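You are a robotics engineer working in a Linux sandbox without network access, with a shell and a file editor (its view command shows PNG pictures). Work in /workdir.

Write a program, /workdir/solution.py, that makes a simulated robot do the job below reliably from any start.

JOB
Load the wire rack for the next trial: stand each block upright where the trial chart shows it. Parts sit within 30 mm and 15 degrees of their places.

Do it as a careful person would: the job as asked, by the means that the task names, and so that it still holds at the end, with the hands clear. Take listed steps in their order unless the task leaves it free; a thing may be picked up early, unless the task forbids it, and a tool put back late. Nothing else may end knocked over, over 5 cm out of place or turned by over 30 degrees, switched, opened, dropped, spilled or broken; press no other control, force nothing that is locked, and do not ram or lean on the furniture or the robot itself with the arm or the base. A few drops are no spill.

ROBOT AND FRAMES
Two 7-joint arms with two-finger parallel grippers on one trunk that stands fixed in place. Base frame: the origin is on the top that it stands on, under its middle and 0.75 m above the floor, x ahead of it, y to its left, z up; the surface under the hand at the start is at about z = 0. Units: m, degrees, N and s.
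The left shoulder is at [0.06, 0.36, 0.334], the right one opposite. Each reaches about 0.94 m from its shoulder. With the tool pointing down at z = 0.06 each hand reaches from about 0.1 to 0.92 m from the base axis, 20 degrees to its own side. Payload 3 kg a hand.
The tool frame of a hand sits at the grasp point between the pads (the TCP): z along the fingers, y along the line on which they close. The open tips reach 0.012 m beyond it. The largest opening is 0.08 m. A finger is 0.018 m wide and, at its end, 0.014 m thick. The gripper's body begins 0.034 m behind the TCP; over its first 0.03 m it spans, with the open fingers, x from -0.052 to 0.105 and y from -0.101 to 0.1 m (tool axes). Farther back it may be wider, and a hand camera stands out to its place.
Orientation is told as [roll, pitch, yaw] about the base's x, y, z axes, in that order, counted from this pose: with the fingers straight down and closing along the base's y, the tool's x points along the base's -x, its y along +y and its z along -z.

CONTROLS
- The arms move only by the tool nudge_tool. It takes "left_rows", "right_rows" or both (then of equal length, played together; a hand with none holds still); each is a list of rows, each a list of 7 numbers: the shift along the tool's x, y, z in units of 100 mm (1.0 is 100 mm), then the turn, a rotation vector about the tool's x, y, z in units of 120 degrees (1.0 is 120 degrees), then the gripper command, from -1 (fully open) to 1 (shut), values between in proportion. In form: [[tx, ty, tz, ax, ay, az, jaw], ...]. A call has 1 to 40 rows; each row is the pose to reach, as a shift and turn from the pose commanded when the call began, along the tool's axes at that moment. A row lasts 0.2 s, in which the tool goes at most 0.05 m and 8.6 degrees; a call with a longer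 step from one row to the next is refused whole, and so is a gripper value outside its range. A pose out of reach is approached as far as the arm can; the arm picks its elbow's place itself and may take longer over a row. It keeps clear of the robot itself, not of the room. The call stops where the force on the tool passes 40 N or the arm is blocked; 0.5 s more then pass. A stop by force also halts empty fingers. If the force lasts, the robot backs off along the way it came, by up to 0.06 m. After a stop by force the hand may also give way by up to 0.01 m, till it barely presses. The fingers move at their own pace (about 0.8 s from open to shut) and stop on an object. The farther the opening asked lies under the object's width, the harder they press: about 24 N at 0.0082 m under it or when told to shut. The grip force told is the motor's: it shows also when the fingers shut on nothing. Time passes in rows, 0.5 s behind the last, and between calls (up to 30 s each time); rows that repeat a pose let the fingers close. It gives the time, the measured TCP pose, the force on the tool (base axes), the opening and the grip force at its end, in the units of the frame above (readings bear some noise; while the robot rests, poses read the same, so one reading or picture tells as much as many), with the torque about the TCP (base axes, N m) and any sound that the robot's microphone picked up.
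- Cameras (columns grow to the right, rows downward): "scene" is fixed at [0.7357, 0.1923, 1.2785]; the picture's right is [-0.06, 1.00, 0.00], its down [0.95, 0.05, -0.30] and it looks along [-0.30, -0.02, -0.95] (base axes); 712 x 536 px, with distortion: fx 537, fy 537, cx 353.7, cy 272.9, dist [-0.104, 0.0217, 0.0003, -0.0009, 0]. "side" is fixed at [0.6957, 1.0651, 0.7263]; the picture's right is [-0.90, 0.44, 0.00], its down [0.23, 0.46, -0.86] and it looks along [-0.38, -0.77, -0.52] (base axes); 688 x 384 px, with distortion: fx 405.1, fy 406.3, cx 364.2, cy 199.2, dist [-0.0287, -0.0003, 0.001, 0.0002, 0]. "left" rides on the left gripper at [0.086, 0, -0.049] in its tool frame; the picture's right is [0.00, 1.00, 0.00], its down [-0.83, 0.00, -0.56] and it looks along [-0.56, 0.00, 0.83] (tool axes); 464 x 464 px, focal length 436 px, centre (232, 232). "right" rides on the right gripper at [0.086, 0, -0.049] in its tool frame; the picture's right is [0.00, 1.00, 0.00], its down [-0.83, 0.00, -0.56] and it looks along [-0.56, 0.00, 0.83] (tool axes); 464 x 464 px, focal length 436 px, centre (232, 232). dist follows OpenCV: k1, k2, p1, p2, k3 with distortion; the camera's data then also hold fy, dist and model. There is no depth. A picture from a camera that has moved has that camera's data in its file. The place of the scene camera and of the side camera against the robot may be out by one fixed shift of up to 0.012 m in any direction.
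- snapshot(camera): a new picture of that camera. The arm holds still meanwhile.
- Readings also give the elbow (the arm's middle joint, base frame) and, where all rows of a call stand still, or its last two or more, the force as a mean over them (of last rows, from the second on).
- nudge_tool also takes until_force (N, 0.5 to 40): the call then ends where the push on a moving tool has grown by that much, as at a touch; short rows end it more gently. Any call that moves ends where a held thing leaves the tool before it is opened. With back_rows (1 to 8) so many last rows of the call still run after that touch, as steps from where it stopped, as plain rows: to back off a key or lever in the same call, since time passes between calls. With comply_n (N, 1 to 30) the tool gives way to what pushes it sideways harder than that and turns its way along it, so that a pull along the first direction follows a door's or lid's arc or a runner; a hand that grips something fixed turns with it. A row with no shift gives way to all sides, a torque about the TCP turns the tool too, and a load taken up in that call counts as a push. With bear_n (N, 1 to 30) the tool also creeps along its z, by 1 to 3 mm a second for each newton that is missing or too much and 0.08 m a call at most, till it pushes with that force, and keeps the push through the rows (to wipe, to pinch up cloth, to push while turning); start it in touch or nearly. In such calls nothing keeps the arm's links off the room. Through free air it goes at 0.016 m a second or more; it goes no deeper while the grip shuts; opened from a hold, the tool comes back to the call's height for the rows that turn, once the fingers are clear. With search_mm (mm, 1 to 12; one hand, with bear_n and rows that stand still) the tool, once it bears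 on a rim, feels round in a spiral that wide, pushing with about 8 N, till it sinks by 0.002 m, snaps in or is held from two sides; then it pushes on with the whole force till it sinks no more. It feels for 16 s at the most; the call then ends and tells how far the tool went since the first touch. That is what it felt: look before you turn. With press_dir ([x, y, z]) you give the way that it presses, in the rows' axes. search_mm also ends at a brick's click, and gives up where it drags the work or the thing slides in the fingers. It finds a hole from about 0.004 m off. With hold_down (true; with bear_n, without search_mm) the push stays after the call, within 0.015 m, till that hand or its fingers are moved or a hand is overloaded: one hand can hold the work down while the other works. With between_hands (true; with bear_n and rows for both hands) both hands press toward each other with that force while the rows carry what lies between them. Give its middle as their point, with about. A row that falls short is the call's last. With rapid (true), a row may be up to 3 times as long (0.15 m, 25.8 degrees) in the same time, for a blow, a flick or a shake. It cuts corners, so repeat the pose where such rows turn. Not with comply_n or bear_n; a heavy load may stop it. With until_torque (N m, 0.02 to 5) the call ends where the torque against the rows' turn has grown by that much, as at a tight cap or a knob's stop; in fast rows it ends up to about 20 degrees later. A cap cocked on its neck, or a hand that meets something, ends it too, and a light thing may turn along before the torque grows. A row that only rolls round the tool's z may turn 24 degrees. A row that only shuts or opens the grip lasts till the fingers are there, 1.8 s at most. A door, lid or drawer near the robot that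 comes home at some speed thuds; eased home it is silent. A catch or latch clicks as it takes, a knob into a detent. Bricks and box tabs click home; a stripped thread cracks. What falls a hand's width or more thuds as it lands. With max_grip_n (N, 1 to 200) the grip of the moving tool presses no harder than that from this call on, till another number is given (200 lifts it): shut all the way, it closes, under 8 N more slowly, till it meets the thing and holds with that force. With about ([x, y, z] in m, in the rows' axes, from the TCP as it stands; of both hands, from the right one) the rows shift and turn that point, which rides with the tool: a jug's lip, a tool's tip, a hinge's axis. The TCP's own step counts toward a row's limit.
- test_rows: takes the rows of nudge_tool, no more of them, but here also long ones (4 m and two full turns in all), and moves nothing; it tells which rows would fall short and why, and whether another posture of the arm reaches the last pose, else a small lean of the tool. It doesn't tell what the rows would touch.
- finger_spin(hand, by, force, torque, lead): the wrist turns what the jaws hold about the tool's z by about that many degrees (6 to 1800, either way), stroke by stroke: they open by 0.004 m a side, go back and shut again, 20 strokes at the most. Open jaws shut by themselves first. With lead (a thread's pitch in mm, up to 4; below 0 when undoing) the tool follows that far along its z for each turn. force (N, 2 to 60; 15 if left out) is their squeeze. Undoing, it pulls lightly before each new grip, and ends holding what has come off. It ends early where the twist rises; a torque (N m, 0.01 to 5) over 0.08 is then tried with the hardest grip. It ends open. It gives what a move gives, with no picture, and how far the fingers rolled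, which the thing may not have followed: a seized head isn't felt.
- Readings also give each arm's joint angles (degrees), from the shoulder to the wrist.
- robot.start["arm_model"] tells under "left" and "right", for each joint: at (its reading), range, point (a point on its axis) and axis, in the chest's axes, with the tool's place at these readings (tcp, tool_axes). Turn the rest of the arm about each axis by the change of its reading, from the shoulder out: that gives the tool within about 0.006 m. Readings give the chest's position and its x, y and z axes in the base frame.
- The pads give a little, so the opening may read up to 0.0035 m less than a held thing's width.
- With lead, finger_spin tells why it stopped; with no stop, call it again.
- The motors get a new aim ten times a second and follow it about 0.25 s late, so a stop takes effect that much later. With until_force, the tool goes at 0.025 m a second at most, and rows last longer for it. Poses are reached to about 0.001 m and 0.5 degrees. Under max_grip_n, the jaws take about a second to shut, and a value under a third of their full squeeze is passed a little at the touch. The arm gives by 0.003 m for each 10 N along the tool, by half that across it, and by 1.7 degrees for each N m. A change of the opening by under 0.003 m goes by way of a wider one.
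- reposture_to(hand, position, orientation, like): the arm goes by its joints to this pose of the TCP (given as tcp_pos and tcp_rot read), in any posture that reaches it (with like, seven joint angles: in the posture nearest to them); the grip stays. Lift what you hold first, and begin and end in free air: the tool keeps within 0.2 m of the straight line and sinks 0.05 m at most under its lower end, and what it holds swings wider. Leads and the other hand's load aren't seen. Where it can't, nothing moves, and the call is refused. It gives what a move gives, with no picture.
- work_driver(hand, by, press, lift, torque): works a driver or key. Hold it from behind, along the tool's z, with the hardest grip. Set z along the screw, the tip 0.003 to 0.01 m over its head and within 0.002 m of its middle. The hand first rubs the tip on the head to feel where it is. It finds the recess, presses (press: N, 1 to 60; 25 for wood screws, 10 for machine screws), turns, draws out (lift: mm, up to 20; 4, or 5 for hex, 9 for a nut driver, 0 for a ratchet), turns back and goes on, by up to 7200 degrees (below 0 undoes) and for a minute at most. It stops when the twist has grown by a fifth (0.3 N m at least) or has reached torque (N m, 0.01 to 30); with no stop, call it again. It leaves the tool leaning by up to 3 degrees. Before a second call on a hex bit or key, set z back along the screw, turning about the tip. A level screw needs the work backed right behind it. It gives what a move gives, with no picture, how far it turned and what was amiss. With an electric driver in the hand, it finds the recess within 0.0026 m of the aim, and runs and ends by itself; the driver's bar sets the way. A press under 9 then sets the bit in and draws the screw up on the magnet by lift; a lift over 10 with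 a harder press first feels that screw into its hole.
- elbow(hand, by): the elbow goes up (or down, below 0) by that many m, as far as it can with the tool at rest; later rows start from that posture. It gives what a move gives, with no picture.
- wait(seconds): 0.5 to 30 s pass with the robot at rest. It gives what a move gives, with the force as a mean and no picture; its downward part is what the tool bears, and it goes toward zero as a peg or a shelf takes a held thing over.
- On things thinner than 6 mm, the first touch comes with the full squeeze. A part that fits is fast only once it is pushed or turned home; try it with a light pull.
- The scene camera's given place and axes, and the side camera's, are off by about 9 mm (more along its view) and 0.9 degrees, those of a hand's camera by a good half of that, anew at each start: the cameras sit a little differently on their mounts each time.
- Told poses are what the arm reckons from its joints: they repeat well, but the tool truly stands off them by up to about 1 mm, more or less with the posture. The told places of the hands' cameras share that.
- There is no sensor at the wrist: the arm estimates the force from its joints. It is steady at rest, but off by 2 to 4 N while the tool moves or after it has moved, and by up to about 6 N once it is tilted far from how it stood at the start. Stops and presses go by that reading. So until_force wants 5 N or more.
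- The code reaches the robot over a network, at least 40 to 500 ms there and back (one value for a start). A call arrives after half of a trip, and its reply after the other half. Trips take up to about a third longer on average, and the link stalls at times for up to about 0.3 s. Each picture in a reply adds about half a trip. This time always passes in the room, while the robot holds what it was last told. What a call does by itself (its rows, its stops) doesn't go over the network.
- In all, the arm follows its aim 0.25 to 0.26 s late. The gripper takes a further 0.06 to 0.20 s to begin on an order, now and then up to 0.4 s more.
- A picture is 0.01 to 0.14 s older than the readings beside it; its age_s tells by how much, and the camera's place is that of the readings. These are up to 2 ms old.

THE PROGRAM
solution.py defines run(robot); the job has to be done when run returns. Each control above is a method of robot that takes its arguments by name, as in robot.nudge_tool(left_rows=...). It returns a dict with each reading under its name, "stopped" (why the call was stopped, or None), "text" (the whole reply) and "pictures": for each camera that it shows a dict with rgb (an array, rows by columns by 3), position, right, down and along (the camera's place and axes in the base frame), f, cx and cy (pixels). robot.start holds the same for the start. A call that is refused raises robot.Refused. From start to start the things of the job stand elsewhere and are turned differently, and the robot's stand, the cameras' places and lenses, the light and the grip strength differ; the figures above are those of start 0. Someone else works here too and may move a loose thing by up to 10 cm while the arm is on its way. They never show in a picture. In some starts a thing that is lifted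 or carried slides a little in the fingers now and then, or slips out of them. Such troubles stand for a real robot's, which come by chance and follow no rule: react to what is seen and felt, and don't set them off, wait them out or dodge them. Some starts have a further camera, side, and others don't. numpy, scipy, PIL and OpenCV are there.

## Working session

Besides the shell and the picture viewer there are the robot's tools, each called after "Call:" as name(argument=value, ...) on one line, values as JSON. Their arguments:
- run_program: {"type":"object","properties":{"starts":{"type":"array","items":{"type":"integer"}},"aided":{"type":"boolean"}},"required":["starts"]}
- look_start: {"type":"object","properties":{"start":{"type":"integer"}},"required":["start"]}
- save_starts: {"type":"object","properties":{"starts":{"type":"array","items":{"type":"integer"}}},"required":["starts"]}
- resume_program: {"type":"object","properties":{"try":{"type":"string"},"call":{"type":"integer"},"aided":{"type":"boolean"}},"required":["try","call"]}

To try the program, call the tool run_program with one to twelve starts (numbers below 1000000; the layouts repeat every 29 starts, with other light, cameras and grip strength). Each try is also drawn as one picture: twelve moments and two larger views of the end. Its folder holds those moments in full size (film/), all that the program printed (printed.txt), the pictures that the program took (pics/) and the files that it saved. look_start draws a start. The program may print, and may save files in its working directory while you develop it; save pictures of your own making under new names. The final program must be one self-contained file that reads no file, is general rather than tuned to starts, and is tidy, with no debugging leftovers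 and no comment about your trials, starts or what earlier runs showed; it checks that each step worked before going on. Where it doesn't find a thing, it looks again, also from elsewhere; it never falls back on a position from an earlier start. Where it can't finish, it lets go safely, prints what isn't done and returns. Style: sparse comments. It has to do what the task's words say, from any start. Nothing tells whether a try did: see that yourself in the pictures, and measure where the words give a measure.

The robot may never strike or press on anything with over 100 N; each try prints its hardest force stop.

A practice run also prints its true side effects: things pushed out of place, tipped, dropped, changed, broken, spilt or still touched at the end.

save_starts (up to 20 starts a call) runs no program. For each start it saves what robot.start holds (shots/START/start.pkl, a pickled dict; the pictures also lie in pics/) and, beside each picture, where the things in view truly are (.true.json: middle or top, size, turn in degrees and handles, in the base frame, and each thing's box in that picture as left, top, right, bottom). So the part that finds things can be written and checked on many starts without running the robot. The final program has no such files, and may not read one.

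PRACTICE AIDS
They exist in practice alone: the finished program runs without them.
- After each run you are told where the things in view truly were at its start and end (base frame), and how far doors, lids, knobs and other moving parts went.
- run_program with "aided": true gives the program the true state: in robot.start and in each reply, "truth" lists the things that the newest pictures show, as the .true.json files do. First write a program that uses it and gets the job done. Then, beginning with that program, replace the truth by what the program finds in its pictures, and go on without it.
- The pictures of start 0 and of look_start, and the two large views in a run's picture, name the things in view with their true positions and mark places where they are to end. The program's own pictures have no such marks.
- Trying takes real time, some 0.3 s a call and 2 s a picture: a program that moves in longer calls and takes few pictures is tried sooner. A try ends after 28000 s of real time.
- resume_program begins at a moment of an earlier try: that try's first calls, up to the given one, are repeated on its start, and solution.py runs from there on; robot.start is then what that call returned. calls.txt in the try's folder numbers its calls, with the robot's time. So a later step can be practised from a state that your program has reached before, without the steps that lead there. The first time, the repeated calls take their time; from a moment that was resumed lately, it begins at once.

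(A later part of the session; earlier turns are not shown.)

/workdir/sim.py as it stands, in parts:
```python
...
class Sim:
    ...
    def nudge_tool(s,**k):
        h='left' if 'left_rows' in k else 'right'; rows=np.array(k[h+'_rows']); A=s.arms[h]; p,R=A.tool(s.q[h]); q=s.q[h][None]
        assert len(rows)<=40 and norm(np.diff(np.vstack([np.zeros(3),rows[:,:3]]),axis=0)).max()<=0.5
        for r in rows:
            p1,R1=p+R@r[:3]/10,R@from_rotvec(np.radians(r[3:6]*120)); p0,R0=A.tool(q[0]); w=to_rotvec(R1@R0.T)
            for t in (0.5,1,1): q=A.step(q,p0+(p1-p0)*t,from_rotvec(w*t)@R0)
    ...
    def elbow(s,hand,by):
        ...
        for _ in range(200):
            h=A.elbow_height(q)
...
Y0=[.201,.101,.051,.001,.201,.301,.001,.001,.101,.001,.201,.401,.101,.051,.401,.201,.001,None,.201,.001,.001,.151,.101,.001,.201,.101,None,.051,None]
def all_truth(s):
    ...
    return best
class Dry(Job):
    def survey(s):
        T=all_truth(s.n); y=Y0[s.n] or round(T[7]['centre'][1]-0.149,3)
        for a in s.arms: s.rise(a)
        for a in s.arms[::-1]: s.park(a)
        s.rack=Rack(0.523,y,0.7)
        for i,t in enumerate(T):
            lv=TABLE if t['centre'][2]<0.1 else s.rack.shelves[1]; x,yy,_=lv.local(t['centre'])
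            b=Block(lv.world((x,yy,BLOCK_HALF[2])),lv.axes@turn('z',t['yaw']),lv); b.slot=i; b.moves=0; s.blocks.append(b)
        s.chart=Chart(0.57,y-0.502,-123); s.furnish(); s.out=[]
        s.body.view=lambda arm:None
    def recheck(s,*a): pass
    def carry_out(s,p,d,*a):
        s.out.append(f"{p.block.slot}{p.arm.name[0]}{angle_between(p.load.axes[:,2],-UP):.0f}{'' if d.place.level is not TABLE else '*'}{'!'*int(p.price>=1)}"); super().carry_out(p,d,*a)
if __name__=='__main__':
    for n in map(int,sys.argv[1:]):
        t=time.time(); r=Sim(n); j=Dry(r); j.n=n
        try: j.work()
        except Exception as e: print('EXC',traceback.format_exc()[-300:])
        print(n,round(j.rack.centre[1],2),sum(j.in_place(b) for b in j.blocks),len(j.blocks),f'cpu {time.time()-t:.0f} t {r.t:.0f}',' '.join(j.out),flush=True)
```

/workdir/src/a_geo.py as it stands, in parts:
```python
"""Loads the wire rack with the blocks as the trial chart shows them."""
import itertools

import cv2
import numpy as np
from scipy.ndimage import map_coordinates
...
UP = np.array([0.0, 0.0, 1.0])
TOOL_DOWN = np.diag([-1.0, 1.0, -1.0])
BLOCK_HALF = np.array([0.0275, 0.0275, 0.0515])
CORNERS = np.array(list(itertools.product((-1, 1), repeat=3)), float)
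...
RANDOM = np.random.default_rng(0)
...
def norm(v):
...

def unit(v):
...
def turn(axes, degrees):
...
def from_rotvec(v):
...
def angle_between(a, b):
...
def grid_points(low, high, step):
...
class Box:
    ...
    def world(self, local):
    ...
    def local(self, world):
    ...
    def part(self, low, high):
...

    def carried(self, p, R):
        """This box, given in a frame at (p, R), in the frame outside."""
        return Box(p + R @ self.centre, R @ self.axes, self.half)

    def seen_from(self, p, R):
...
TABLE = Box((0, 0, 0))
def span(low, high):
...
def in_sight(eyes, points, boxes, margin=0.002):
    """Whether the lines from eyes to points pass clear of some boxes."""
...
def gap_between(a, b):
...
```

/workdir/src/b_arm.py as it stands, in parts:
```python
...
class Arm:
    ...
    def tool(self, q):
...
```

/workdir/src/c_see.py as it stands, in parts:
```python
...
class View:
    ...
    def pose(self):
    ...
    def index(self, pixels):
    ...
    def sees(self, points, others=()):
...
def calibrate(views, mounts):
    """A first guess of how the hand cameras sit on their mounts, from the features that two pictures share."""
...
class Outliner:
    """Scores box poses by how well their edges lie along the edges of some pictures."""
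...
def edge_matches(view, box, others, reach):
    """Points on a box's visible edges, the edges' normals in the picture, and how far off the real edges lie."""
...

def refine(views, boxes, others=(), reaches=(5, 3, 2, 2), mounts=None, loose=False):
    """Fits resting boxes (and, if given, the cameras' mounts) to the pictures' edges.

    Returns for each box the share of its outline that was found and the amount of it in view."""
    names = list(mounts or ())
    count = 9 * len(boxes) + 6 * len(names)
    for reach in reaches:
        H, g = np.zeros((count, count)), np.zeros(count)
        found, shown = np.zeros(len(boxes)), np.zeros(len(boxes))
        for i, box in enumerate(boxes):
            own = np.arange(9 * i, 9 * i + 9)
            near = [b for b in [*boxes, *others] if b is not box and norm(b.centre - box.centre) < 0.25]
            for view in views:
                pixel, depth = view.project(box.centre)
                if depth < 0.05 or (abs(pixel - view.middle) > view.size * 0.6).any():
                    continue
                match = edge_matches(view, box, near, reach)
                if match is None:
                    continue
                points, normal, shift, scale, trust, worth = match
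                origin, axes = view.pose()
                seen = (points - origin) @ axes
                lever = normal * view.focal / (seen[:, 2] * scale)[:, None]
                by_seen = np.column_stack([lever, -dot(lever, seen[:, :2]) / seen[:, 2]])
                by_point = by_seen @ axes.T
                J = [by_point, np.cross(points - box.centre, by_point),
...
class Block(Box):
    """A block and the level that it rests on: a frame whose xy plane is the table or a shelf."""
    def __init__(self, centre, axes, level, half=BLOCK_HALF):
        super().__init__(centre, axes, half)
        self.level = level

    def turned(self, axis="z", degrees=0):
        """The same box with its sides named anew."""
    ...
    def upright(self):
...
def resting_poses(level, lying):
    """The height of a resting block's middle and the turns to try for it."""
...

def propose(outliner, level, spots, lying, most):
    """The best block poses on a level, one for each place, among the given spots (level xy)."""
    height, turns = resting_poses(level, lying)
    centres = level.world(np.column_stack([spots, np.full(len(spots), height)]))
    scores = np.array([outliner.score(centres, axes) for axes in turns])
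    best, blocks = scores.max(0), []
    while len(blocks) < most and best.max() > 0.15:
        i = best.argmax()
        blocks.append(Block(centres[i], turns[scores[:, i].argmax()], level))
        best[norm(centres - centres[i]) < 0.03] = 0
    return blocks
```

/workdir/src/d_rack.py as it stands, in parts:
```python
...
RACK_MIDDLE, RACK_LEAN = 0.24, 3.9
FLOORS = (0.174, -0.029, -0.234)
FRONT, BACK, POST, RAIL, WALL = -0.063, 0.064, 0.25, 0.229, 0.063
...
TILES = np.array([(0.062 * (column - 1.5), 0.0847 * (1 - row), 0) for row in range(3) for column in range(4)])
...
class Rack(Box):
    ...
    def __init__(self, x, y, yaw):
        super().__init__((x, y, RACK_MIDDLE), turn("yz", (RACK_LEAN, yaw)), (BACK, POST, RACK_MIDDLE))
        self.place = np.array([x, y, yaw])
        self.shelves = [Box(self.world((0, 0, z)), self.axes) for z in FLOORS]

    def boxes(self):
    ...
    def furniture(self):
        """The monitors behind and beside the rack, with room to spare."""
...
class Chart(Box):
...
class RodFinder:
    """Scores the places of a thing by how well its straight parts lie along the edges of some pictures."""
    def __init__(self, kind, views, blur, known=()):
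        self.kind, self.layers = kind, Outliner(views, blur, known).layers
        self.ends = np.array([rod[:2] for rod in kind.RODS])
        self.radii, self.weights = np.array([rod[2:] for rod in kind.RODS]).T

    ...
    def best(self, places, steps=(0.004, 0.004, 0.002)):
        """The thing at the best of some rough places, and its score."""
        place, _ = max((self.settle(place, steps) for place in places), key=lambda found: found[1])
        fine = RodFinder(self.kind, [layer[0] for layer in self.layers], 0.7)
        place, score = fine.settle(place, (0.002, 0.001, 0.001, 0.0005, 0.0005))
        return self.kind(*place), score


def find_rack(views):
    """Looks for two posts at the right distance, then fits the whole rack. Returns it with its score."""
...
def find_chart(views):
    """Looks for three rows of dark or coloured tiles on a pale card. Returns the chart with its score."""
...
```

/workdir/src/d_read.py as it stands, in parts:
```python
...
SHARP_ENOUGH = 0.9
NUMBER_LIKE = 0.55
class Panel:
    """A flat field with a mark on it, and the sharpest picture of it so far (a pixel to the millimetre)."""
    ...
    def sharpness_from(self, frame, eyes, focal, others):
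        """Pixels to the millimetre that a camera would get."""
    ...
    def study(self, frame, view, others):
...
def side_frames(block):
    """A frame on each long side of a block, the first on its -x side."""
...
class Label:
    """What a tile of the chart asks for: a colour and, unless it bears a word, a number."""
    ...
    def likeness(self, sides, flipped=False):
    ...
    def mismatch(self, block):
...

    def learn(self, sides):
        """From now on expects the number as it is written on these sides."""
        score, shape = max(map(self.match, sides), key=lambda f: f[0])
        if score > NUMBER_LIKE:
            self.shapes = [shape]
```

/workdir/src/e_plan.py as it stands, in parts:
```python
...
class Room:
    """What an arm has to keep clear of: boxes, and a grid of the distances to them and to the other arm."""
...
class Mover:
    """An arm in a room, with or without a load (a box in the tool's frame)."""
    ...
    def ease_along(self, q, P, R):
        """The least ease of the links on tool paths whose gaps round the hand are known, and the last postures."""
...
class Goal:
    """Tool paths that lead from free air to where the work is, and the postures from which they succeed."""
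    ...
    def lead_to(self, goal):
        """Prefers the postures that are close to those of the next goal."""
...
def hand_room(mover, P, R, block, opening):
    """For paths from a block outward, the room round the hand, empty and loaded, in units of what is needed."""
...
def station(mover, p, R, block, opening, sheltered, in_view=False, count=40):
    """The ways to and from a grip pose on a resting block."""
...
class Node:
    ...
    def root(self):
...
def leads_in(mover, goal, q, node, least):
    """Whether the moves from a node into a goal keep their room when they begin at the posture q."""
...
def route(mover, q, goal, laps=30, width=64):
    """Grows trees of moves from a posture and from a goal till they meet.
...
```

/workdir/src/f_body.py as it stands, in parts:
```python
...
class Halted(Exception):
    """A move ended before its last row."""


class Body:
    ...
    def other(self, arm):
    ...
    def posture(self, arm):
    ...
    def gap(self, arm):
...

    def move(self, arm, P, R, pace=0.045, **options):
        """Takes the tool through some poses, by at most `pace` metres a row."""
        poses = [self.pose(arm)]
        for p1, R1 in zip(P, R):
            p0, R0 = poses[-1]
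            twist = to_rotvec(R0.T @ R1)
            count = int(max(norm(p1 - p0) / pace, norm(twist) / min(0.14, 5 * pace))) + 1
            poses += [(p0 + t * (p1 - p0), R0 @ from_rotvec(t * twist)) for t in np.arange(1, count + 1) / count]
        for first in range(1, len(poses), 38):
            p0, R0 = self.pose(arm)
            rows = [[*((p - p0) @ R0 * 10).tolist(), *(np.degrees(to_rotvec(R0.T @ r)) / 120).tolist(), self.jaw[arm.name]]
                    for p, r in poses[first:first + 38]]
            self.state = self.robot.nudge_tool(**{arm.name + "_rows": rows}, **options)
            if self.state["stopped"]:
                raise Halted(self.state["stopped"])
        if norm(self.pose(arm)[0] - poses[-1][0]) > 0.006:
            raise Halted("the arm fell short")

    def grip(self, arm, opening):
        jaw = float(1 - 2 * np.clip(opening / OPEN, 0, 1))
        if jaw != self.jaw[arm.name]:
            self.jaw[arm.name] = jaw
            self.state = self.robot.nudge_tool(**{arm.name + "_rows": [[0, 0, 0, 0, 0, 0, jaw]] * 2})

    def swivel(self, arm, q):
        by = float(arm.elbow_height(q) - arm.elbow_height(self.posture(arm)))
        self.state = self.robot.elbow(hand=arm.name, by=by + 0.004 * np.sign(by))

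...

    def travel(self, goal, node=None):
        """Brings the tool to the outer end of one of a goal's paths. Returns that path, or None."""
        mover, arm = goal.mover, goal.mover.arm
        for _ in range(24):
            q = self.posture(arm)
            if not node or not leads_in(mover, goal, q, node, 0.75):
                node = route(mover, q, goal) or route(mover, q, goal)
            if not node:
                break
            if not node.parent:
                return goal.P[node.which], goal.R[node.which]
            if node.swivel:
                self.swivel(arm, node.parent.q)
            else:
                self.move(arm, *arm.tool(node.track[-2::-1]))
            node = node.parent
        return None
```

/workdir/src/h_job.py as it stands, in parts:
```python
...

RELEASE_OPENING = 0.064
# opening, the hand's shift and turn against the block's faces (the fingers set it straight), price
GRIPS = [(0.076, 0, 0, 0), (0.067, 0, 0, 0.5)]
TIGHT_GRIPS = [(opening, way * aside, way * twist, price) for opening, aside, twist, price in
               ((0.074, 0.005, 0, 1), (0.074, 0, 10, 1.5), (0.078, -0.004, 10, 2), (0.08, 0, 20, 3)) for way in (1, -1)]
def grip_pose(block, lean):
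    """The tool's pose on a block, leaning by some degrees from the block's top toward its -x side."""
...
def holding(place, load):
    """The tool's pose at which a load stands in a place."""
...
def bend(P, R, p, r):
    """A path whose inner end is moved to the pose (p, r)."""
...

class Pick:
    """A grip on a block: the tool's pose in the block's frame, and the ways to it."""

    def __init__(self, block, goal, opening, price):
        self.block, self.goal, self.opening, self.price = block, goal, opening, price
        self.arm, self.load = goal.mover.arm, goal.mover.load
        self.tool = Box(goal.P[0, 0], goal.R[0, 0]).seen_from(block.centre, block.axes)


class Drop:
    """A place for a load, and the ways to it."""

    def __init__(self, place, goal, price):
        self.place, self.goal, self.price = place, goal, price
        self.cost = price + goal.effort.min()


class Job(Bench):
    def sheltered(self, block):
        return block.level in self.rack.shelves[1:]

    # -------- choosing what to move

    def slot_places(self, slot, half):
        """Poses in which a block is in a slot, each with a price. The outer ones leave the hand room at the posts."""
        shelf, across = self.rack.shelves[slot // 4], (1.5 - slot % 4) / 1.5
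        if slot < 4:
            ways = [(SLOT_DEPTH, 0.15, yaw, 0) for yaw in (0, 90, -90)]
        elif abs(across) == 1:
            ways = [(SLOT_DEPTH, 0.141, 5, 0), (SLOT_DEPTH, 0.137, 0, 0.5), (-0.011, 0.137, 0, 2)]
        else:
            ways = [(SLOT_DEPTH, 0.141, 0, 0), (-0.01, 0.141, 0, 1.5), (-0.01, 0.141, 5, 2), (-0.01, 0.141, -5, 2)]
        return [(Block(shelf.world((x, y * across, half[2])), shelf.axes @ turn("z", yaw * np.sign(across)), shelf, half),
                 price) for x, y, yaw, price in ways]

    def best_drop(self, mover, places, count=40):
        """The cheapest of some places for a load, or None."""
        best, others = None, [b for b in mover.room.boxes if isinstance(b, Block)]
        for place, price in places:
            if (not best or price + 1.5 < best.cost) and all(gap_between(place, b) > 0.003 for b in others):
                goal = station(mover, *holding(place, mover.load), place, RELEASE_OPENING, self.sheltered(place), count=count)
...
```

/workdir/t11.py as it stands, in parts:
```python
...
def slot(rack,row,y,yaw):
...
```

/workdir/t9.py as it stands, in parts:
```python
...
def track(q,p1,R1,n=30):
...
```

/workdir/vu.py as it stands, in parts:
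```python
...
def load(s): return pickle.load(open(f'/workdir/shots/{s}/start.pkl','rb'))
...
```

```bash
cd /workdir; python - <<'E'
import re
def sub(path,old,new,n=1):
    s=open(path).read(); assert s.count(old)>=1,(path,old); open(path,'w').write(s.replace(old,new) if n==0 else s.replace(old,new,n))
sub('src/a_geo.py','import itertools\n','import itertools\nfrom collections import Counter\nfrom contextlib import suppress\n')
sub('src/a_geo.py','''    def carried(self, p, R):''','''    def grown(self, by):
        return Box(self.centre, self.axes, self.half + by)

    def carried(self, p, R):''')
sub('src/c_see.py','''            near = [b for b in [*boxes, *others] if b is not box and norm(b.centre - box.centre) < 0.25]
''','''            rest = [b for b in [*boxes, *others] if b is not box]
            offsets = np.reshape([b.centre - box.centre for b in rest], (-1, 3))
            radii = np.array([norm(b.half) + norm(box.half) for b in rest])
''')
sub('src/c_see.py','''                match = edge_matches(view, box, near, reach)
''','''                near = norm(np.cross(offsets, unit(view.origin - box.centre))) < radii
                match = edge_matches(view, box, list(itertools.compress(rest, near)), reach)
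''')
sub('src/c_see.py','''def refine(views, boxes, others=(), reaches=(5, 3, 2, 2), mounts=None, loose=False):''','''def refine(views, boxes, others=(), reaches=(6, 4, 3, 2, 2), mounts=None, loose=False):''')
sub('src/c_see.py','''        self.level = level

''','''        self.level, self.slot = level, None
        self.sides, self.numbered = [], [True] * 4

    def put(self, box):
        self.centre, self.axes, self.half = box.centre, box.axes, box.half

''')
sub('src/c_see.py','''def propose(outliner, level, spots, lying, most):
    """The best block poses on a level, one for each place, among the given spots (level xy)."""
    height, turns = resting_poses(level, lying)
''','''def propose(outliner, level, spots, height, turns, most):
    """The best block poses on a level, one for each place, among the given spots (level xy)."""
''')
sub('src/d_rack.py','''        super().__init__((x, y, RACK_MIDDLE), turn("yz", (RACK_LEAN, yaw)), (BACK, POST, RACK_MIDDLE))
        self.place = np.array([x, y, yaw])
        self.shelves = [Box(self.world((0, 0, z)), self.axes) for z in FLOORS]
''','''        super().__init__((x, y, RACK_MIDDLE), turn("yz", (RACK_LEAN, yaw)), (BACK, POST, RACK_MIDDLE))
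        self.place = np.array([x, y, yaw])
        self.shelves = [Box(self.world((0, 0, z)), self.axes) for z in FLOORS]
''')
sub('src/d_rack.py','''        self.kind, self.layers = kind, Outliner(views, blur, known).layers
''','''        self.kind, self.views, self.known = kind, views, known
        self.layers = Outliner(views, blur, known).layers
''')
sub('src/d_rack.py','''RodFinder(self.kind, [layer[0] for layer in self.layers], 0.7)''','''RodFinder(self.kind, self.views, 0.7, self.known)''')
sub('src/f_body.py','''    """A move ended before its last row."""''','''    """A move or a step of the work ended before it was done."""''')
sub('src/f_body.py','''            self.state = self.robot.nudge_tool(**{arm.name + "_rows": rows}, **options)
            if self.state["stopped"]:
                raise Halted(self.state["stopped"])
        if norm(self.pose(arm)[0] - poses[-1][0]) > 0.006:
            raise Halted("the arm fell short")
''','''            self.command("nudge_tool", **{arm.name + "_rows": rows}, **options)
            if self.state["stopped"] or norm(self.pose(arm)[0] - poses[first:first + 38][-1][0]) > 0.006:
                raise Halted(self.state["stopped"] or "the arm fell short")

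    def back_out(self, arm, P, R):
        """Follows a path to its outer end, from wherever on it the tool is."""
        for _ in range(3):
            ahead = min(norm(P - self.pose(arm)[0]).argmin() + 1, len(P) - 1)
            with suppress(Halted):
                return self.move(arm, P[ahead:], R[ahead:], 0.02)
''')
sub('src/f_body.py','''    def move(self, arm''','''    def command(self, control, **arguments):
        try:
            self.state = getattr(self.robot, control)(**arguments)
        except self.robot.Refused as refusal:
            raise Halted(str(refusal)) from refusal

    def move(self, arm''')
sub('src/f_body.py','''self.state = self.robot.nudge_tool(**{arm.name + "_rows": [[0, 0, 0, 0, 0, 0, jaw]] * 2})''','''self.command("nudge_tool", **{arm.name + "_rows": [[0, 0, 0, 0, 0, 0, jaw]] * 2})

    def holds(self, arm):
        return self.jaw[arm.name] == 1 and abs(self.gap(arm) - 2 * BLOCK_HALF[0]) < 0.011''')
sub('src/f_body.py','''self.state = self.robot.elbow(hand=arm.name, by=by + 0.004 * np.sign(by))''','''self.command("elbow", hand=arm.name, by=by + 0.004 * float(np.sign(by)))''')
s=open('src/f_body.py').read(); i=s.index('    def travel(')
open('src/f_body.py','w').write(s[:i]+'''    def travel(self, goal, node=None):
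        """Brings the tool to the outer end of one of a goal's paths, and returns that path."""
        mover, arm, shortfalls = goal.mover, goal.mover.arm, 0
        for _ in range(24):
            q = self.posture(arm)
            if not node or not leads_in(mover, goal, q, node, 0.75):
                node = route(mover, q, goal) or route(mover, q, goal)
            if not node:
                break
            if not node.parent:
                return goal.P[node.which], goal.R[node.which]
            try:
                if node.swivel:
                    self.swivel(arm, node.parent.q)
                else:
                    self.move(arm, *arm.tool(node.track[-2::-1]))
                node = node.parent
            except Halted:
                node, goal.tree, shortfalls = None, None, shortfalls + 1
                if self.state["stopped"] or shortfalls > 2:
                    raise
            if mover.load and not self.holds(arm):
                raise Halted("the block has left the hand")
        raise Halted("no way found")
''')
E
cat > src/g_bench.py <<'E'
# ---------------------------------------------------------------- keeping track of the table

# camera place, heading and angle from straight down, for the left arm; the right arm mirrors them
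OVERVIEW = [((0.28, 0.22, 0.68), 80, 30), ((0.30, 0.13, 0.70), 0, 0), ((0.24, 0.2, 0.70), 0, 28),
            ((0.24, 0.42, 0.70), -20, 28), ((0.30, 0.35, 0.70), 0, 0), ((0.28, 0.55, 0.68), -90, 30),
            ((0.30, 0.56, 0.70), 0, 0)]
CLUTTER = span((-0.1, -1, 0), (1, 1, 0.115))
UNSEEN = [CLUTTER, span((0.43, -0.35, 0), (1, 0.9, 0.52)), span((0.35, -1, 0), (1, 0.1, 0.28)),
          span((-0.1, 0.66, 0), (0.7, 1.1, 0.57))]
BEHIND = span((-1, -2, 0), (-0.25, 2, 0.5))
TABLE_SPOTS = grid_points((0, -0.7), (0.7, 0.9), 0.007)
SHELF_SPOTS = grid_points((-0.06, -0.21), (0.045, 0.21), 0.005)
CLOSE_BY = grid_points((-0.012, -0.012), (0.013, 0.013), 0.003)
AROUND = grid_points((-0.11, -0.11), (0.11, 0.11), 0.005)
RACK_SHOWS, CHART_SHOWS = 0.38, 0.55


def camera_pose(eye, heading, angle):
    R = turn("yz", (34.1 - angle, heading)) @ TOOL_DOWN
    return np.array(eye) - R @ CAMERA_AT, R


def outlooks(target, headings, angles, distances):
    """Camera places round a point, and the tool's poses for them."""
    ways = [(target - distance * turn("yz", (-angle, heading)) @ -UP, heading, angle)
            for heading in headings for angle in angles for distance in distances]
    return np.array([way[0] for way in ways]), [camera_pose(*way) for way in ways]


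class Bench:
    """What is known of the things on the table, and the looking that keeps it up to date."""

    def __init__(self, robot):
        self.body = Body(robot)
        self.arms = list(self.body.arms.values())
        self.blocks, self.labels, self.rack, self.chart = [], [], None, None
        self.busy = set(self.arms)
        self.furnish()

    def complete(self):
        return len(self.blocks) == len(TILES)

    def furnish(self, searching=False):
        """Sets up the obstacles that stand still. In a search, a block may be anywhere on the table."""
        boxes = self.rack.boxes() + self.rack.furniture() + self.chart.boxes() if self.rack else UNSEEN
        trunk = [b.grown(0.012) for b in STAND + [b for arm in self.arms for b in arm.column]]
        self.fixed = Room(boxes + trunk + [BEHIND] + [CLUTTER] * searching)

    def room(self, arm=None, without=None):
        balls = self.body.balls(self.body.other(arm)) if arm else ()
        return Room(self.besides(without), balls, self.fixed)

    def besides(self, block):
        return [b for b in self.blocks if b is not block]

    def screens(self, block=None):
        """What may stand between a camera and a block."""
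        return self.besides(block) + self.rack.boxes() + self.chart.boxes()[1:]

    # -------- moving an empty hand

    def go_to(self, arm, poses, costs=None, alone=True):
        """Takes an empty hand to one of some poses in free air. Returns whether it got there."""
        P, R = (np.array(v)[:, None] for v in zip(*poses))
        goal = Goal(Mover(arm, self.room(None if alone else arm)), P, R, costs)
        if goal:
            if alone:
                self.park(self.body.other(arm))
                goal.mover = Mover(arm, self.room(arm))
            self.busy.add(arm)
            with suppress(Halted):
                self.body.travel(goal)
                return True
        return False

    def park(self, arm):
        poses = [((x, arm.side * 0.52, 0.66), turn("z", arm.side * a) @ TOOL_DOWN) for x in (0.26, 0.32) for a in (-30, 0, 30)]
        if arm in self.busy and any(self.go_to(arm, poses, alone=False) for _ in range(2)):
            self.busy.discard(arm)

    def rise(self, arm):
        """Lifts a hand from wherever it starts to above all that may stand on the table."""
        p, R = self.body.pose(arm)
        inward = unit((arm.shoulder - p) * (1, 1, 0))
        mover = Mover(arm, Room([]))
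        for slant in (0, 0.3, 0.6, 1):
            P = p + np.linspace(0, max(0.63 - p[2], 0), 12)[:, None] * (UP + slant * inward)
            if mover.ease_along(self.body.posture(arm)[None], P[None], np.tile(R, (1, 12, 1, 1)))[0] > 1.5:
                with suppress(Halted):
                    self.body.move(arm, P[-1:], [R])
                return

    # -------- taking pictures

    def look(self, target, poses, costs):
        """A list with a picture from one of some poses, or an empty one if no arm gets there."""
        usable = np.flatnonzero(np.isfinite(costs))
        for arm in sorted(self.arms, key=lambda a: norm(a.shoulder - target) - 0.25 * (a in self.busy)):
            if len(usable) and self.go_to(arm, [poses[i] for i in usable], costs[usable]):
                return [self.body.view(arm)]
        return []

    def look_at(self, target, headings, angles, distances):
        eyes, poses = outlooks(target, headings, angles, distances)
        free = in_sight(eyes, target + 0.08 * unit(eyes - target), self.screens(), 0.01)
        return self.look(target, poses, np.where(free, 5 * norm(eyes - target), np.inf))

    def overview(self, stray):
        """Pictures of the whole table from above, the places varied by up to `stray` metres."""
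        views = []
        for arm in self.arms:
            for eye, heading, angle in OVERVIEW:
                eye = np.multiply(eye, (1, arm.side, 1)) + RANDOM.uniform(-stray, stray, 3) * (1, 1, 0.3)
                poses = [camera_pose(eye, arm.side * heading + a, angle) for a in (0, -20, 20)]
                if self.go_to(arm, poses, np.array([0, 3, 3])):
                    views.append(self.body.view(arm))
        return views

    def shelf_views(self):
        return [view for y, z in ((0.11, 0.14), (0.11, -0.08), (-0.11, -0.08), (-0.11, 0.14)) for view in
                self.look_at(self.rack.world((FRONT, y, z)), range(-30, 31, 15), (55, 65, 75), (0.36, 0.42))]

    def views_round(self, spot):
        return [view for heading in (-60, 0, 60) for view in
                self.look_at(spot, heading + np.array([-20, 0, 20]), (25, 40), (0.38, 0.45))]

    # -------- finding things

    def survey(self):
        """Finds the cameras' mounts, the rack, the chart and the blocks. Returns whether the chart could be read."""
        views = []
        for arm in self.arms:
            self.rise(arm)
        for stray in (0, 0.06, 0.1):
            views += self.overview(stray)
            calibrate(views, self.body.mounts)
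            self.blocks = []
            self.accept(views, propose(Outliner(views, 2), TABLE, TABLE_SPOTS, *resting_poses(TABLE, False), 20))
            refine(views, self.blocks, reaches=(5, 4, 3, 2, 2), mounts=self.body.mounts)
            (rack, rack_score), (chart, chart_score) = find_rack(views), find_chart(views)
            if rack_score > RACK_SHOWS and chart_score > CHART_SHOWS:
                self.rack, self.chart = rack, chart
                self.search(views)
                if self.read_chart(views):
                    self.identify(views)
                    return True
        return False

    def accept(self, views, likely):
        """Takes on those of some likely blocks whose outlines show."""
        rated, solid = [], STAND + [arm.column[0] for arm in self.arms]
        for block in likely:
            found, shown = refine(views, [block], self.blocks)
            rated.append(found[0] * shown[0] / (shown[0] + 0.15))
        for i in np.argsort(rated)[::-1]:
            free = all(gap_between(likely[i], b) > -0.005 for b in self.blocks + solid)
            if rated[i] > 0.62 and free and not self.complete():
                self.blocks.append(likely[i])

    def search(self, views):
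        """Looks for missing blocks, standing or lying, in some pictures and then in more that it adds to them."""
        for more in (list, self.shelf_views, lambda: self.overview(0.03), lambda: self.overview(0.1)):
            if not self.complete():
                self.furnish(searching=True)
                views += more()
                outliner = Outliner(views, lambda view: 1.3 / max(view.origin[2], 0.25), self.blocks)
                self.accept(views, [block for level in [TABLE] + self.rack.shelves for lying in (False, True)
                                    for block in propose(outliner, level, TABLE_SPOTS if level is TABLE else SHELF_SPOTS,
                                                         *resting_poses(level, lying), 5)])
        self.furnish()

    def confirm(self, block, views):
        """Refits a block to new pictures. Returns False if they show that it has left its place."""
        views = sorted((v for v in views if v.sees(block.world(CORNERS * block.half / 2), self.besides(block)).mean() > 0.3),
                       key=lambda v: norm(v.origin - block.centre))[:4]
        level, (*spot, height), screens = block.level, block.level.local(block.centre), self.screens(block)
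        outliner = Outliner(views, lambda view: 0.7 / norm(view.origin - block.centre), self.besides(block))
        turns = [from_rotvec(np.radians(a) * level.axes[:, 2]) @ block.axes for a in range(-10, 11, 5)]
        near = [block.turned()] + propose(outliner, level, spot + CLOSE_BY, height, turns, 1)
        far = propose(outliner, level, spot + AROUND, *resting_poses(level, not block.upright()), 3)
        (found, shown), *others = [np.ravel(refine(views, [b], screens)) for b in near + far]
        if shown < 0.4:
            return True
        best = near[0]
        if len(near) > 1 and others[0][0] > found + 0.04:
            best, found = near[1], others[0][0]
        rival = max([f for b, (f, s) in zip(far, others[len(near) - 1:])
                     if s > 0.7 and all(gap_between(b, other) > -0.005 for other in screens)], default=0)
        if found < 0.5 or found < 0.75 < rival - 0.08:
            return False
        block.put(best)
        return True

    def review(self, spots=()):
        """Looks at the rack and round some spots again, and searches for the blocks that have moved."""
        self.furnish(searching=not self.complete())
        views = [view for spot in spots for view in self.views_round(spot)] + self.shelf_views()
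        rack, score = RodFinder(Rack, views, 1.8, self.blocks).best([self.rack.place])
        if score < RACK_SHOWS:
            views += self.overview(0)
            rack, score = max((rack, score), find_rack(views), key=lambda found: found[1])
        for block in self.blocks:
            block.level = dict(zip(self.rack.shelves, rack.shelves)).get(block.level, TABLE)
        self.rack = rack
        for block in list(self.blocks):
            if not self.confirm(block, views):
                self.blocks.remove(block)
        self.search(views)
        self.identify(views)

    # -------- telling the blocks apart

    def read_chart(self, views):
        tiles, headings = [Panel(0.016, 0.018) for _ in TILES], self.chart.place[2] + np.arange(45, 136, 15)
        for _ in range(3):
            new = self.look_at(self.chart.centre, headings, (30, 45, 60), (0.4, 0.46, 0.52))
            chart = RodFinder(Chart, new, 1.8).best([self.chart.place])[0] if new else self.chart
            for view in new or views:
                for tile, at in zip(tiles, chart.world(TILES + (0, 0.001, 0))):
                    tile.study(Box(at, chart.axes), view, self.blocks + [self.rack])
            if min(tile.sharpness for tile in tiles) > 0.5:
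                self.labels = [Label(tile) for tile in tiles]
                return True
            headings = RANDOM.permutation(headings)[:4]
        return False

    def inspect(self, block, views):
        """Looks at a block from nearby till two of its sides have been seen sharply."""
        block.sides = [Panel(0.02, 0.03) for _ in range(4)]
        screens, frames = self.screens(block), side_frames(block)
        eyes, poses = outlooks(block.centre, range(0, 360, 15), (35, 50, 62, 75), (0.2, 0.24))
        offered = np.array([side.sharpness_from(frame, eyes, views[0].focal[0], screens)
                            for side, frame in zip(block.sides, frames)]).T
        new = views
        for looks_left in (3, 2, 1, 0):
            for view in new:
                for side, frame in zip(block.sides, frames):
                    side.study(frame, view, screens)
            known = np.array([side.sharpness for side in block.sides])
            if np.sort(known)[2] >= SHARP_ENOUGH or not looks_left:
                break
            now, then = (np.sort(np.minimum(s, 1.2 * SHARP_ENOUGH))[..., 2:].sum(-1)
                         for s in (known, np.maximum(known, offered)))
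            new = self.look(block.centre, poses, np.where(then > now + 0.2, 12 * (then.max() - then), np.inf))
            views += new

    def identify(self, views):
        """Gives each new block the free slot whose tile it matches."""
        new = sorted((b for b in self.blocks if b.slot is None), key=lambda b: b.centre[1])
        free = sorted(set(range(len(TILES))) - {b.slot for b in self.blocks})
        for block in list(new):
            self.inspect(block, views)
            if not any(side.sharpness for side in block.sides):
                new.remove(block)
                self.blocks.remove(block)
        costs = np.reshape([self.labels[slot].mismatch(block) for block in new for slot in free], (len(new), len(free)))
        for i, j in zip(*linear_sum_assignment(costs)):
            new[i].slot = free[j]
            self.labels[free[j]].adopt(new[i])
E
python - <<'E'
p='/workdir/src/d_read.py'; s=open(p).read(); i=s.index('    def learn(')
open(p,'w').write(s[:i]+'''    def adopt(self, block):
        """Notes which end of its block is the top and which sides bear the number, and learns the handwriting."""
        flipped = not block.upright() and self.likeness(block.sides, True).max() > self.likeness(block.sides).max()
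        if flipped:
            block.put(block.turned("x", 180))
            block.sides = [block.sides[-k] for k in range(4)]
        score, shape = max((self.match(side, flipped) for side in block.sides), key=lambda f: f[0])
        if score > NUMBER_LIKE:
            self.shapes = [shape]
            seen = self.likeness(block.sides, flipped) > NUMBER_LIKE
            blank = ~seen & [side.sharpness >= SHARP_ENOUGH for side in block.sides]
            block.numbered = ~blank if blank.sum() == 1 else seen
''')
E
```

```text
(no output)
```

```bash
cd /workdir; python - <<'E'
def sub(path,old,new,n=1):
    s=open(path).read(); assert s.count(old)>=1,(path,old); open(path,'w').write(s.replace(old,new) if n==0 else s.replace(old,new,n))
g='src/g_bench.py'
sub(g,'''    def confirm(self, block, views):
        """Refits a block to new pictures. Returns False if they show that it has left its place."""''','''    def refit(self, block, views):
        """A block as new pictures show it, or None if it has left its place."""''')
sub(g,'''        if shown < 0.4:
            return True
''','''        if shown < 0.4:
            return block
''')
sub(g,'''        if found < 0.5 or found < 0.75 < rival - 0.08:
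            return False
        block.put(best)
        return True
''','''        return None if found < 0.5 or found < 0.75 < rival - 0.08 else best

    def confirm(self, block, views):
        """Updates a block's pose, or forgets the block if it is not there. Returns whether it is."""
        seen = self.refit(block, views)
        if seen:
            block.put(seen)
        else:
            self.blocks.remove(block)
        return seen is not None
''')
sub(g,'''            if not self.confirm(block, views):
                self.blocks.remove(block)
''','''            self.confirm(block, views)
''')
sub(g,'''        """Looks at a block from nearby till two of its sides have been seen sharply."""''','''        """Looks at a block from nearby till two of its sides have been seen sharply. Returns whether it was seen."""''')
sub(g,'''            views += new

''','''            if not self.refit(block, new):
                return False
            views += new
        return known.any()

''')
sub(g,'''            self.inspect(block, views)
            if not any(side.sharpness for side in block.sides):
''','''            if not self.inspect(block, views):
''')
s=open('src/h_job.py').read()
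head=s[:s.index('class Pick:')]
open('src/h_job.py','w').write(head+'''class Pick:
    """A grip on one face of a block, and the ways to it."""

    def __init__(self, block, face, goal, opening, price):
        self.block, self.face, self.goal, self.opening, self.price = block, face, goal, opening, price
        self.arm, self.load = goal.mover.arm, goal.mover.load
        self.tool = Box(goal.P[0, 0], goal.R[0, 0]).seen_from(block.centre, block.axes)

    def landed(self, place):
        """The block's pose once it is set down in a place."""
        return place.turned("z", -90 * self.face)


class Drop:
    """A place for a load, and the ways to it."""

    def __init__(self, place, goal, price):
        self.place, self.goal, self.price = place, goal, price
        self.cost = price + goal.effort.min()


class Job(Bench):
    def __init__(self, robot):
        super().__init__(robot)
        self.moves, self.mishaps = Counter(), Counter()

    def sheltered(self, block):
        return block.level in self.rack.shelves[1:]

    def in_place(self, block):
        shelf = self.rack.shelves[block.slot // 4]
        x, y, _ = shelf.local(block.centre) - (0, SLOT_PITCH * (1.5 - block.slot % 4), 0)
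        yaw = angle_between(block.axes[:, 0], shelf.axes[:, 0]) % 90
        return block.level is shelf and block.upright() and np.hypot(x, y) < 0.023 and min(yaw, 90 - yaw) < 11

    def shows_number(self, block, axes):
        """Whether a block in the rack with these axes has its number in front; waived once it has been moved often."""
        x, y, _ = self.rack.axes[:, 0] @ axes
        return block.numbered[round(np.arctan2(y, x) / (np.pi / 2)) % 4] or self.moves[block.slot] >= 3

    # -------- choosing what to move

    def slot_places(self, slot, half):
        """Poses in which a block is in a slot, each with a price. The outer ones leave the hand room at the posts."""
        shelf, across = self.rack.shelves[slot // 4], (1.5 - slot % 4) / 1.5
        if slot < 4:
            ways = [(SLOT_DEPTH, 0.15, yaw, 0) for yaw in (0, 90, -90)]
        elif abs(across) == 1:
            ways = [(SLOT_DEPTH, 0.141, 5, 0), (SLOT_DEPTH, 0.137, 0, 0.5), (-0.011, 0.137, 0, 2)]
        else:
            ways = [(SLOT_DEPTH, 0.141, 0, 0), (-0.01, 0.141, 0, 1.5), (-0.01, 0.141, 5, 2), (-0.01, 0.141, -5, 2)]
        return [(Block(shelf.world((x, y * across, half[2])), shelf.axes @ turn("z", yaw * np.sign(across)), shelf, half),
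                 price) for x, y, yaw, price in ways]

    def best_drop(self, mover, places, count=40):
        """The cheapest of some places for a load, or None."""
        best, others = None, [b for b in mover.room.boxes if isinstance(b, Block)]
        for place, price in places:
            if (not best or price + 1.5 < best.cost) and all(gap_between(place, b) > 0.003 for b in others):
                goal = station(mover, *holding(place, mover.load), place, RELEASE_OPENING, self.sheltered(place), count=count)
                if goal and (not best or price + goal.effort.min() < best.cost):
                    best = Drop(place, goal, price)
        return best

    def picks(self, mover, block, grips, faces=range(4)):
        """For each of some faces of a block, the first of some grips that works."""
        for face in faces:
            for opening, aside, twist, price in grips:
                held = block.turned("z", 90 * face)
                held = Box(held.world((0, aside, 0)), held.axes @ turn("z", twist))
                goal = station(mover, *holding(held, mover.load), block, opening, self.sheltered(block), True)
                if goal:
                    yield Pick(block, face, goal, opening, price)
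                    break

    def mover_for(self, arm, room, block, lean):
        return Mover(arm, room, block.seen_from(*grip_pose(block, lean)))

    def transfer(self, pick, drop):
        pick.goal.lead_to(drop.goal)
        price = pick.price + drop.price + (pick.arm not in self.busy) + 2 * self.mishaps[pick.block.slot, pick.arm]
        return price + pick.goal.effort.min(), pick, drop

    def direct(self, block):
        """Transfers of a block straight to its slot, and the drops that can set it there."""
        room, transfers, able = self.room(without=block), [], []
        from_above = block.slot < 4 and block.upright() and not self.sheltered(block)
        grips = GRIPS + TIGHT_GRIPS * (block.level is not TABLE)
        for arm in self.arms:
            for lean in (0, 25) if from_above else (57, 61, 53):
                mover = self.mover_for(arm, room, block, lean)
                drop = self.best_drop(mover, self.slot_places(block.slot, block.half))
                if drop:
                    able.append(drop)
                    faces = [k for k in range(4) if self.shows_number(block, drop.place.axes @ turn("z", -90 * k))]
                    own = [self.transfer(pick, drop) for pick in self.picks(mover, block, grips, faces)]
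                    transfers += own
                    if any(cost < 9 for cost, _, _ in own):
                        break
        return transfers, sorted(able, key=lambda drop: drop.cost)

    def lanes(self, but):
        """The table in front of the bottom slots that are still to fill."""
        return [self.rack.shelves[2].part((-0.25, y - 0.11, 0), (-0.06, y + 0.11, 0.1))
                for b in self.blocks if b is not but and b.slot >= 8 and not self.in_place(b)
                for y in [0.094 * (9.5 - b.slot)]]

    def free_spots(self, block, count):
        """Random upright places on the table with room round them, each with a price."""
        middle, others, lanes = self.rack.centre[1], self.besides(block) + self.fixed.boxes[:-1], self.lanes(block)
        spots = []
        for x, y in RANDOM.uniform((0.14, middle - 0.6), (0.44, min(middle + 0.5, 0.75)), (count, 2)):
            spot = Block((x, y, block.half[2]), turn("z", RANDOM.uniform(-100, 100)), TABLE, block.half)
            if min(b.distance(spot.centre) for b in others) > 0.08:
                in_lanes = sum(gap_between(spot, lane) < 0 for lane in lanes)
                spots.append((spot, 1.5 * in_lanes + 2 * norm(spot.centre - block.centre)))
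        return sorted(spots, key=lambda s: s[1])

    def any_picks(self, room, block):
        picks = []
        for grips in (GRIPS, TIGHT_GRIPS):
            for lean in (0, 25, -25, 57, 61, -50) if block.upright() else (57, 45, -55, -70):
                if len({pick.arm for pick in picks}) < 2 and len(picks) < 3:
                    picks += [pick for arm in self.arms
                              for pick in self.picks(self.mover_for(arm, room, block, lean), block, grips)]
            if picks:
                break
        return picks

    def stepping_stones(self, room, block, able):
        """Spots on the table, the best first, each with the turn that one of some drops gives a block taken from it."""
        stones = []
        for spot, price in self.free_spots(block, 150):
            for drop in able[:3]:
                mover = Mover(drop.goal.mover.arm, room, drop.goal.mover.load)
                goal = station(mover, *holding(spot, mover.load), spot, GRIPS[0][0], False, True, 12)
                if goal:
                    goal.lead_to(drop.goal)
                    stones.append((price + drop.price + goal.effort.min(), spot, drop.place.axes @ spot.axes.T))
                    break
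            if not able:
                stones.append((price, spot, None))
            if len(stones) >= 10:
                break
        return sorted(stones, key=lambda stone: stone[0])

    def staging(self, block, able):
        """Transfers of a block to a spot on the table, if possible one from which it can go on to its slot."""
        room = self.room(without=block)
        picks = self.any_picks(room, block)
        for _, spot, onward in self.stepping_stones(room, block, able) if picks else ():
            transfers = []
            for mover, place in itertools.product({pick.goal.mover for pick in picks},
                                                  [spot.turned("z", a) for a in (0, 90, -90, 180)]):
                fitting = [pick for pick in picks if pick.goal.mover is mover
                           and (not able or self.shows_number(block, onward @ pick.landed(place).axes))]
                drop = fitting and self.best_drop(mover, [(place, 0)], 12)
                transfers += [(pick.price + pick.goal.effort.min() + drop.cost, pick, drop) for pick in fitting if drop]
            if transfers:
                best = {pick.arm: (pick, drop) for _, pick, drop in sorted(transfers, key=lambda t: -t[0])}
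                return [self.transfer(*pair) for pair in best.values()]
        return []

    def options(self):
        """Possible next transfers, the best first."""
        waiting = sorted((b for b in self.blocks if not self.in_place(b) and self.moves[b.slot] < MOST_MOVES),
                         key=lambda b: (b.level is TABLE, b.slot // 4, b.slot % 4 in (1, 2), b.slot))
        able = {}
        for block in waiting:
            transfers, able[block] = self.direct(block)
            yield from sorted(transfers, key=lambda t: t[0])[:2]
        in_way = {b: b.level is not TABLE or any(gap_between(b, lane) < 0 for lane in self.lanes(b)) for b in waiting}
        for block in sorted(waiting, key=lambda b: (self.moves[b.slot], not able[b], not in_way[b])):
            if able[block] or in_way[block] or not self.moves[block.slot]:
                yield from sorted(self.staging(block, able[block]), key=lambda t: t[0])[:2]

    # -------- moving a block

    def step(self):
        """Tries one transfer. Returns False if there is none left to try."""
        for _, pick, drop in self.options():
            arm = pick.arm
            self.park(self.body.other(arm))
            pick.goal.mover = Mover(arm, self.room(arm))
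            drop.goal.mover = Mover(arm, self.room(arm, pick.block), pick.load)
            fetch = route(pick.goal.mover, self.body.posture(arm), pick.goal)
            carry = fetch and route(drop.goal.mover, fetch.root().q, drop.goal)
            if carry:
                self.carry_out(pick, drop, fetch, carry)
                return True
        return False

    def carry_out(self, pick, drop, fetch, carry):
        """Moves a block. After any trouble it frees the hand and looks again."""
        arm, block = pick.arm, pick.block
        self.busy.add(arm)
        self.moves[block.slot] += 1
        try:
            if self.take(pick, fetch, drop.goal.mover):
                self.deliver(pick, drop, carry)
        except Halted as trouble:
            print(f"The block for {slot_name(block.slot)}: {trouble}")
            self.mishaps[block.slot, arm] += 1
            spot = block.centre if block not in self.blocks and self.body.jaw[arm.name] < 1 else self.body.pose(arm)[0]
            self.set_aside(pick)
            self.review([np.r_[spot[:2], 0.05]])

    def take(self, pick, fetch, mover):
        """Watches a block while reaching for it, and lifts it. Returns False if the way in has to be planned anew."""
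        body, arm, block, views = self.body, pick.arm, pick.block, []
        body.grip(arm, pick.opening)
        P, R = path = body.travel(pick.goal, fetch)
        try:
            for leg, options in ((slice(-2, 7, -1), {}), (slice(7, None, -1), {"until_force": 10})):
                views.append(body.view(arm))
                if not self.confirm(block, views[-1:]):
                    raise Halted("it is not where it was")
                refine(views, [block], self.screens(block), (3, 2))
                tool = pick.tool.carried(block.centre, block.axes)
                bent = bend(*path, tool.centre, tool.axes)
                if hand_room(mover, bent[0][None], bent[1][None], block, pick.opening)[0] < 0.25:
                    return False
                P, R = bent
                body.move(arm, P[leg], R[leg], 0.02, **options)
            body.grip(arm, 0)
            self.blocks.remove(block)
            if not body.holds(arm):
                body.grip(arm, pick.opening)
                raise Halted("the fingers missed it")
            self.dev('shut', arm)
            return True
        finally:
            body.back_out(arm, P, R)

    def deliver(self, pick, drop, carry=None):
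        body, arm, block, place = self.body, pick.arm, pick.block, drop.place
        self.dev('lifted', arm)
        P, R = body.travel(drop.goal, carry)
        self.dev('carried', arm)
        try:
            body.move(arm, P[:5:-1], R[:5:-1], 0.02)
            self.lower(arm, P[5::-1], R[5::-1], place.level.axes[:, 2])
            block.put(pick.landed(place))
            block.level = place.level
            self.blocks.append(block)
        finally:
            body.back_out(arm, P, R)
        if not self.confirm(block, [body.view(arm)]):
            raise Halted("it did not stay where it was set")

    def lower(self, arm, P, R, up):
        """Takes a load along the last of its way till it stands, and lets go."""
        with suppress(Halted):
            self.body.move(arm, [*P[:-1], P[-1] + 0.008 * up], R, 0.02, until_force=10)
            self.body.move(arm, [P[-1] - 0.005 * up], R[-1:], 0.0012, until_force=6)
        miss = self.body.pose(arm)[0] - P[-1]
        self.dev('down', arm, miss @ up)
        if not self.body.holds(arm):
            raise Halted("it has left the hand")
        if miss @ up > 0.02 or norm(np.cross(miss, up)) > 0.006:
            raise Halted("something is in its way")
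        self.body.grip(arm, self.body.gap(arm) + 0.012)

    def set_aside(self, pick):
        """Stands a block that is still in the hand on the table."""
        arm = pick.arm
        for _ in range(6):
            if self.body.holds(arm):
                drop = self.best_drop(Mover(arm, self.room(arm), pick.load), self.free_spots(pick.block, 80)[:25], 12)
                with suppress(Halted):
                    drop and self.deliver(pick, drop)
        if self.body.holds(arm):
            p, R = self.body.pose(arm)
            with suppress(Halted):
                self.body.move(arm, [p * (1, 1, 0)], [R], 0.005, until_force=8)
            self.body.grip(arm, OPEN)
            with suppress(Halted):
                self.body.move(arm, [p], [R], 0.02)
        self.body.grip(arm, OPEN)

    def dev(self, tag, arm, *a):
        pass

    def unfilled(self):
        return sorted(set(range(len(TILES))) - {b.slot for b in self.blocks if self.in_place(b)})

    def work(self):
        """Fills the rack, and looks it over till it is right. Returns what is not done."""
        if not self.survey():
            return ["the rack or the chart was not found, so no block was moved"]
        if not self.complete():
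            self.review()
        for _ in range(4):
            while self.step():
                pass
            self.review()
            if not self.unfilled():
                break
        return [f"{slot_name(slot)} is not filled as the chart shows" for slot in self.unfilled()]


def slot_name(slot):
    return f"place {slot % 4 + 1} of the {('top', 'middle', 'bottom')[slot // 4]} shelf"


def run(robot):
    job = Job(robot)
    undone = job.work()
    for arm in job.arms:
        job.park(arm)
    print("Not done: " + "; ".join(undone) if undone else "All blocks stand where the chart shows them.")
''')
sub('src/h_job.py','RELEASE_OPENING = 0.064\n','RELEASE_OPENING = 0.064\nMOST_MOVES = 7\n')
sub('src/f_body.py','''            q = self.posture(arm)
            if not node or''','''            if mover.load and not self.holds(arm):
                raise Halted("it has left the hand")
            q = self.posture(arm)
            if not node or''')
sub('src/f_body.py','''            if mover.load and not self.holds(arm):
                raise Halted("the block has left the hand")
''','')
s=open('sim.py').read(); i=s.index('class Dry'); j=s.index("if __name__")
open('sim.py','w').write(s[:i]+'''class Dry(Job):
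    def survey(s):
        T=all_truth(s.n); y=Y0[s.n] or round(T[7]['centre'][1]-0.149,3)
        for a in s.arms: s.rise(a)
        for a in s.arms[::-1]: s.park(a)
        s.rack=Rack(0.523,y,0.7)
        for i,t in enumerate(T):
            lv=TABLE if t['centre'][2]<0.1 else s.rack.shelves[1]; x,yy,_=lv.local(t['centre'])
            b=Block(lv.world((x,yy,BLOCK_HALF[2])),lv.axes@turn('z',t['yaw']),lv); b.slot=i; s.blocks.append(b)
            if i not in(5,7,11):
                near=np.argsort([-b.turned('z',90*k).axes[0,0] for k in range(4)])[:2]
                b.numbered=[k!=2 if 2 in near else k in near for k in range(4)]
        s.chart=Chart(0.57,y-0.502,-123); s.furnish(); s.out=[]
        s.body.view=lambda arm:None
        return True
    def confirm(s,*a): return True
    def review(s,*a): s.out.append('R')
    def carry_out(s,p,d,*a):
        s.out.append(f"{p.block.slot}{p.arm.name[0]}{angle_between(p.load.axes[:,2],-UP):.0f}{'' if d.place.level is not TABLE else '*'}{'!'*int(p.price>=1)}"); super().carry_out(p,d,*a)
import dev; dev.refine=lambda *a:None
'''+s[j:].replace("' '.join(j.out)","' '.join(j.out),[b.slot for b in j.blocks if b.slot not in(5,7,11) and b.axes[0,0]<-0.7]"))
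E
export OMP_NUM_THREADS=1; (python sim.py 0 1 2 3 > s1.txt 2>&1 &) ; python sim.py 4 5 6 7 > s2.txt 2>&1; cat s1.txt s2.txt
```

```text
The block for place 1 of the middle shelf: no way found
0 0.2 11 12 cpu 148 t 756 7l61! 0l0 2l0 4l57 R 5l57 4r61 6l57 1r0* 1l0 9l57 3l25 8l0* 8r57 10l61* 10r57 R R R R []
1 0.1 11 12 cpu 94 t 603 7r57! 0l0 3l0 1r25 2l0 5r53 10l53 6r57 11r57 9l57 8l25* 8l61 R R R R [4]
2 0.05 12 12 cpu 111 t 719 7l57! 0l0 1r25 5l61 11r61 10r57 4l53 8l57 2r50* 2l0 3l0* 3l25 6l57 9r0* 9l61 R []
4 0.2 11 12 cpu 118 t 608 7l61! 0l25 3l25 1l0 8r57 11l0* 11l57 9l57 6l57 10l57 2l25* 2l0 4r25*! 4r57 R R R R []
5 0.3 12 12 cpu 66 t 693 7l61! 0l0 3l0 1l0 2l0 6l57 11l57 10l57 5l57 4l25* 4l57 8l0* 8l53 9l0* 9l0* 9r53 R []
6 0.0 12 12 cpu 98 t 681 7l57! 0l0 3l25 2l25 5l57 8l57 11l53 10r53 1l0* 1l0 9l57 6r0* 6r57 4l25* 4r57 R []
7 0.0 12 12 cpu 73 t 623 7r57! 3l25 1r0 2r0 4l53 6l57 8l61 9l57 5l61 0r0* 0l0 11r57 10r0* 10r57 R []
```

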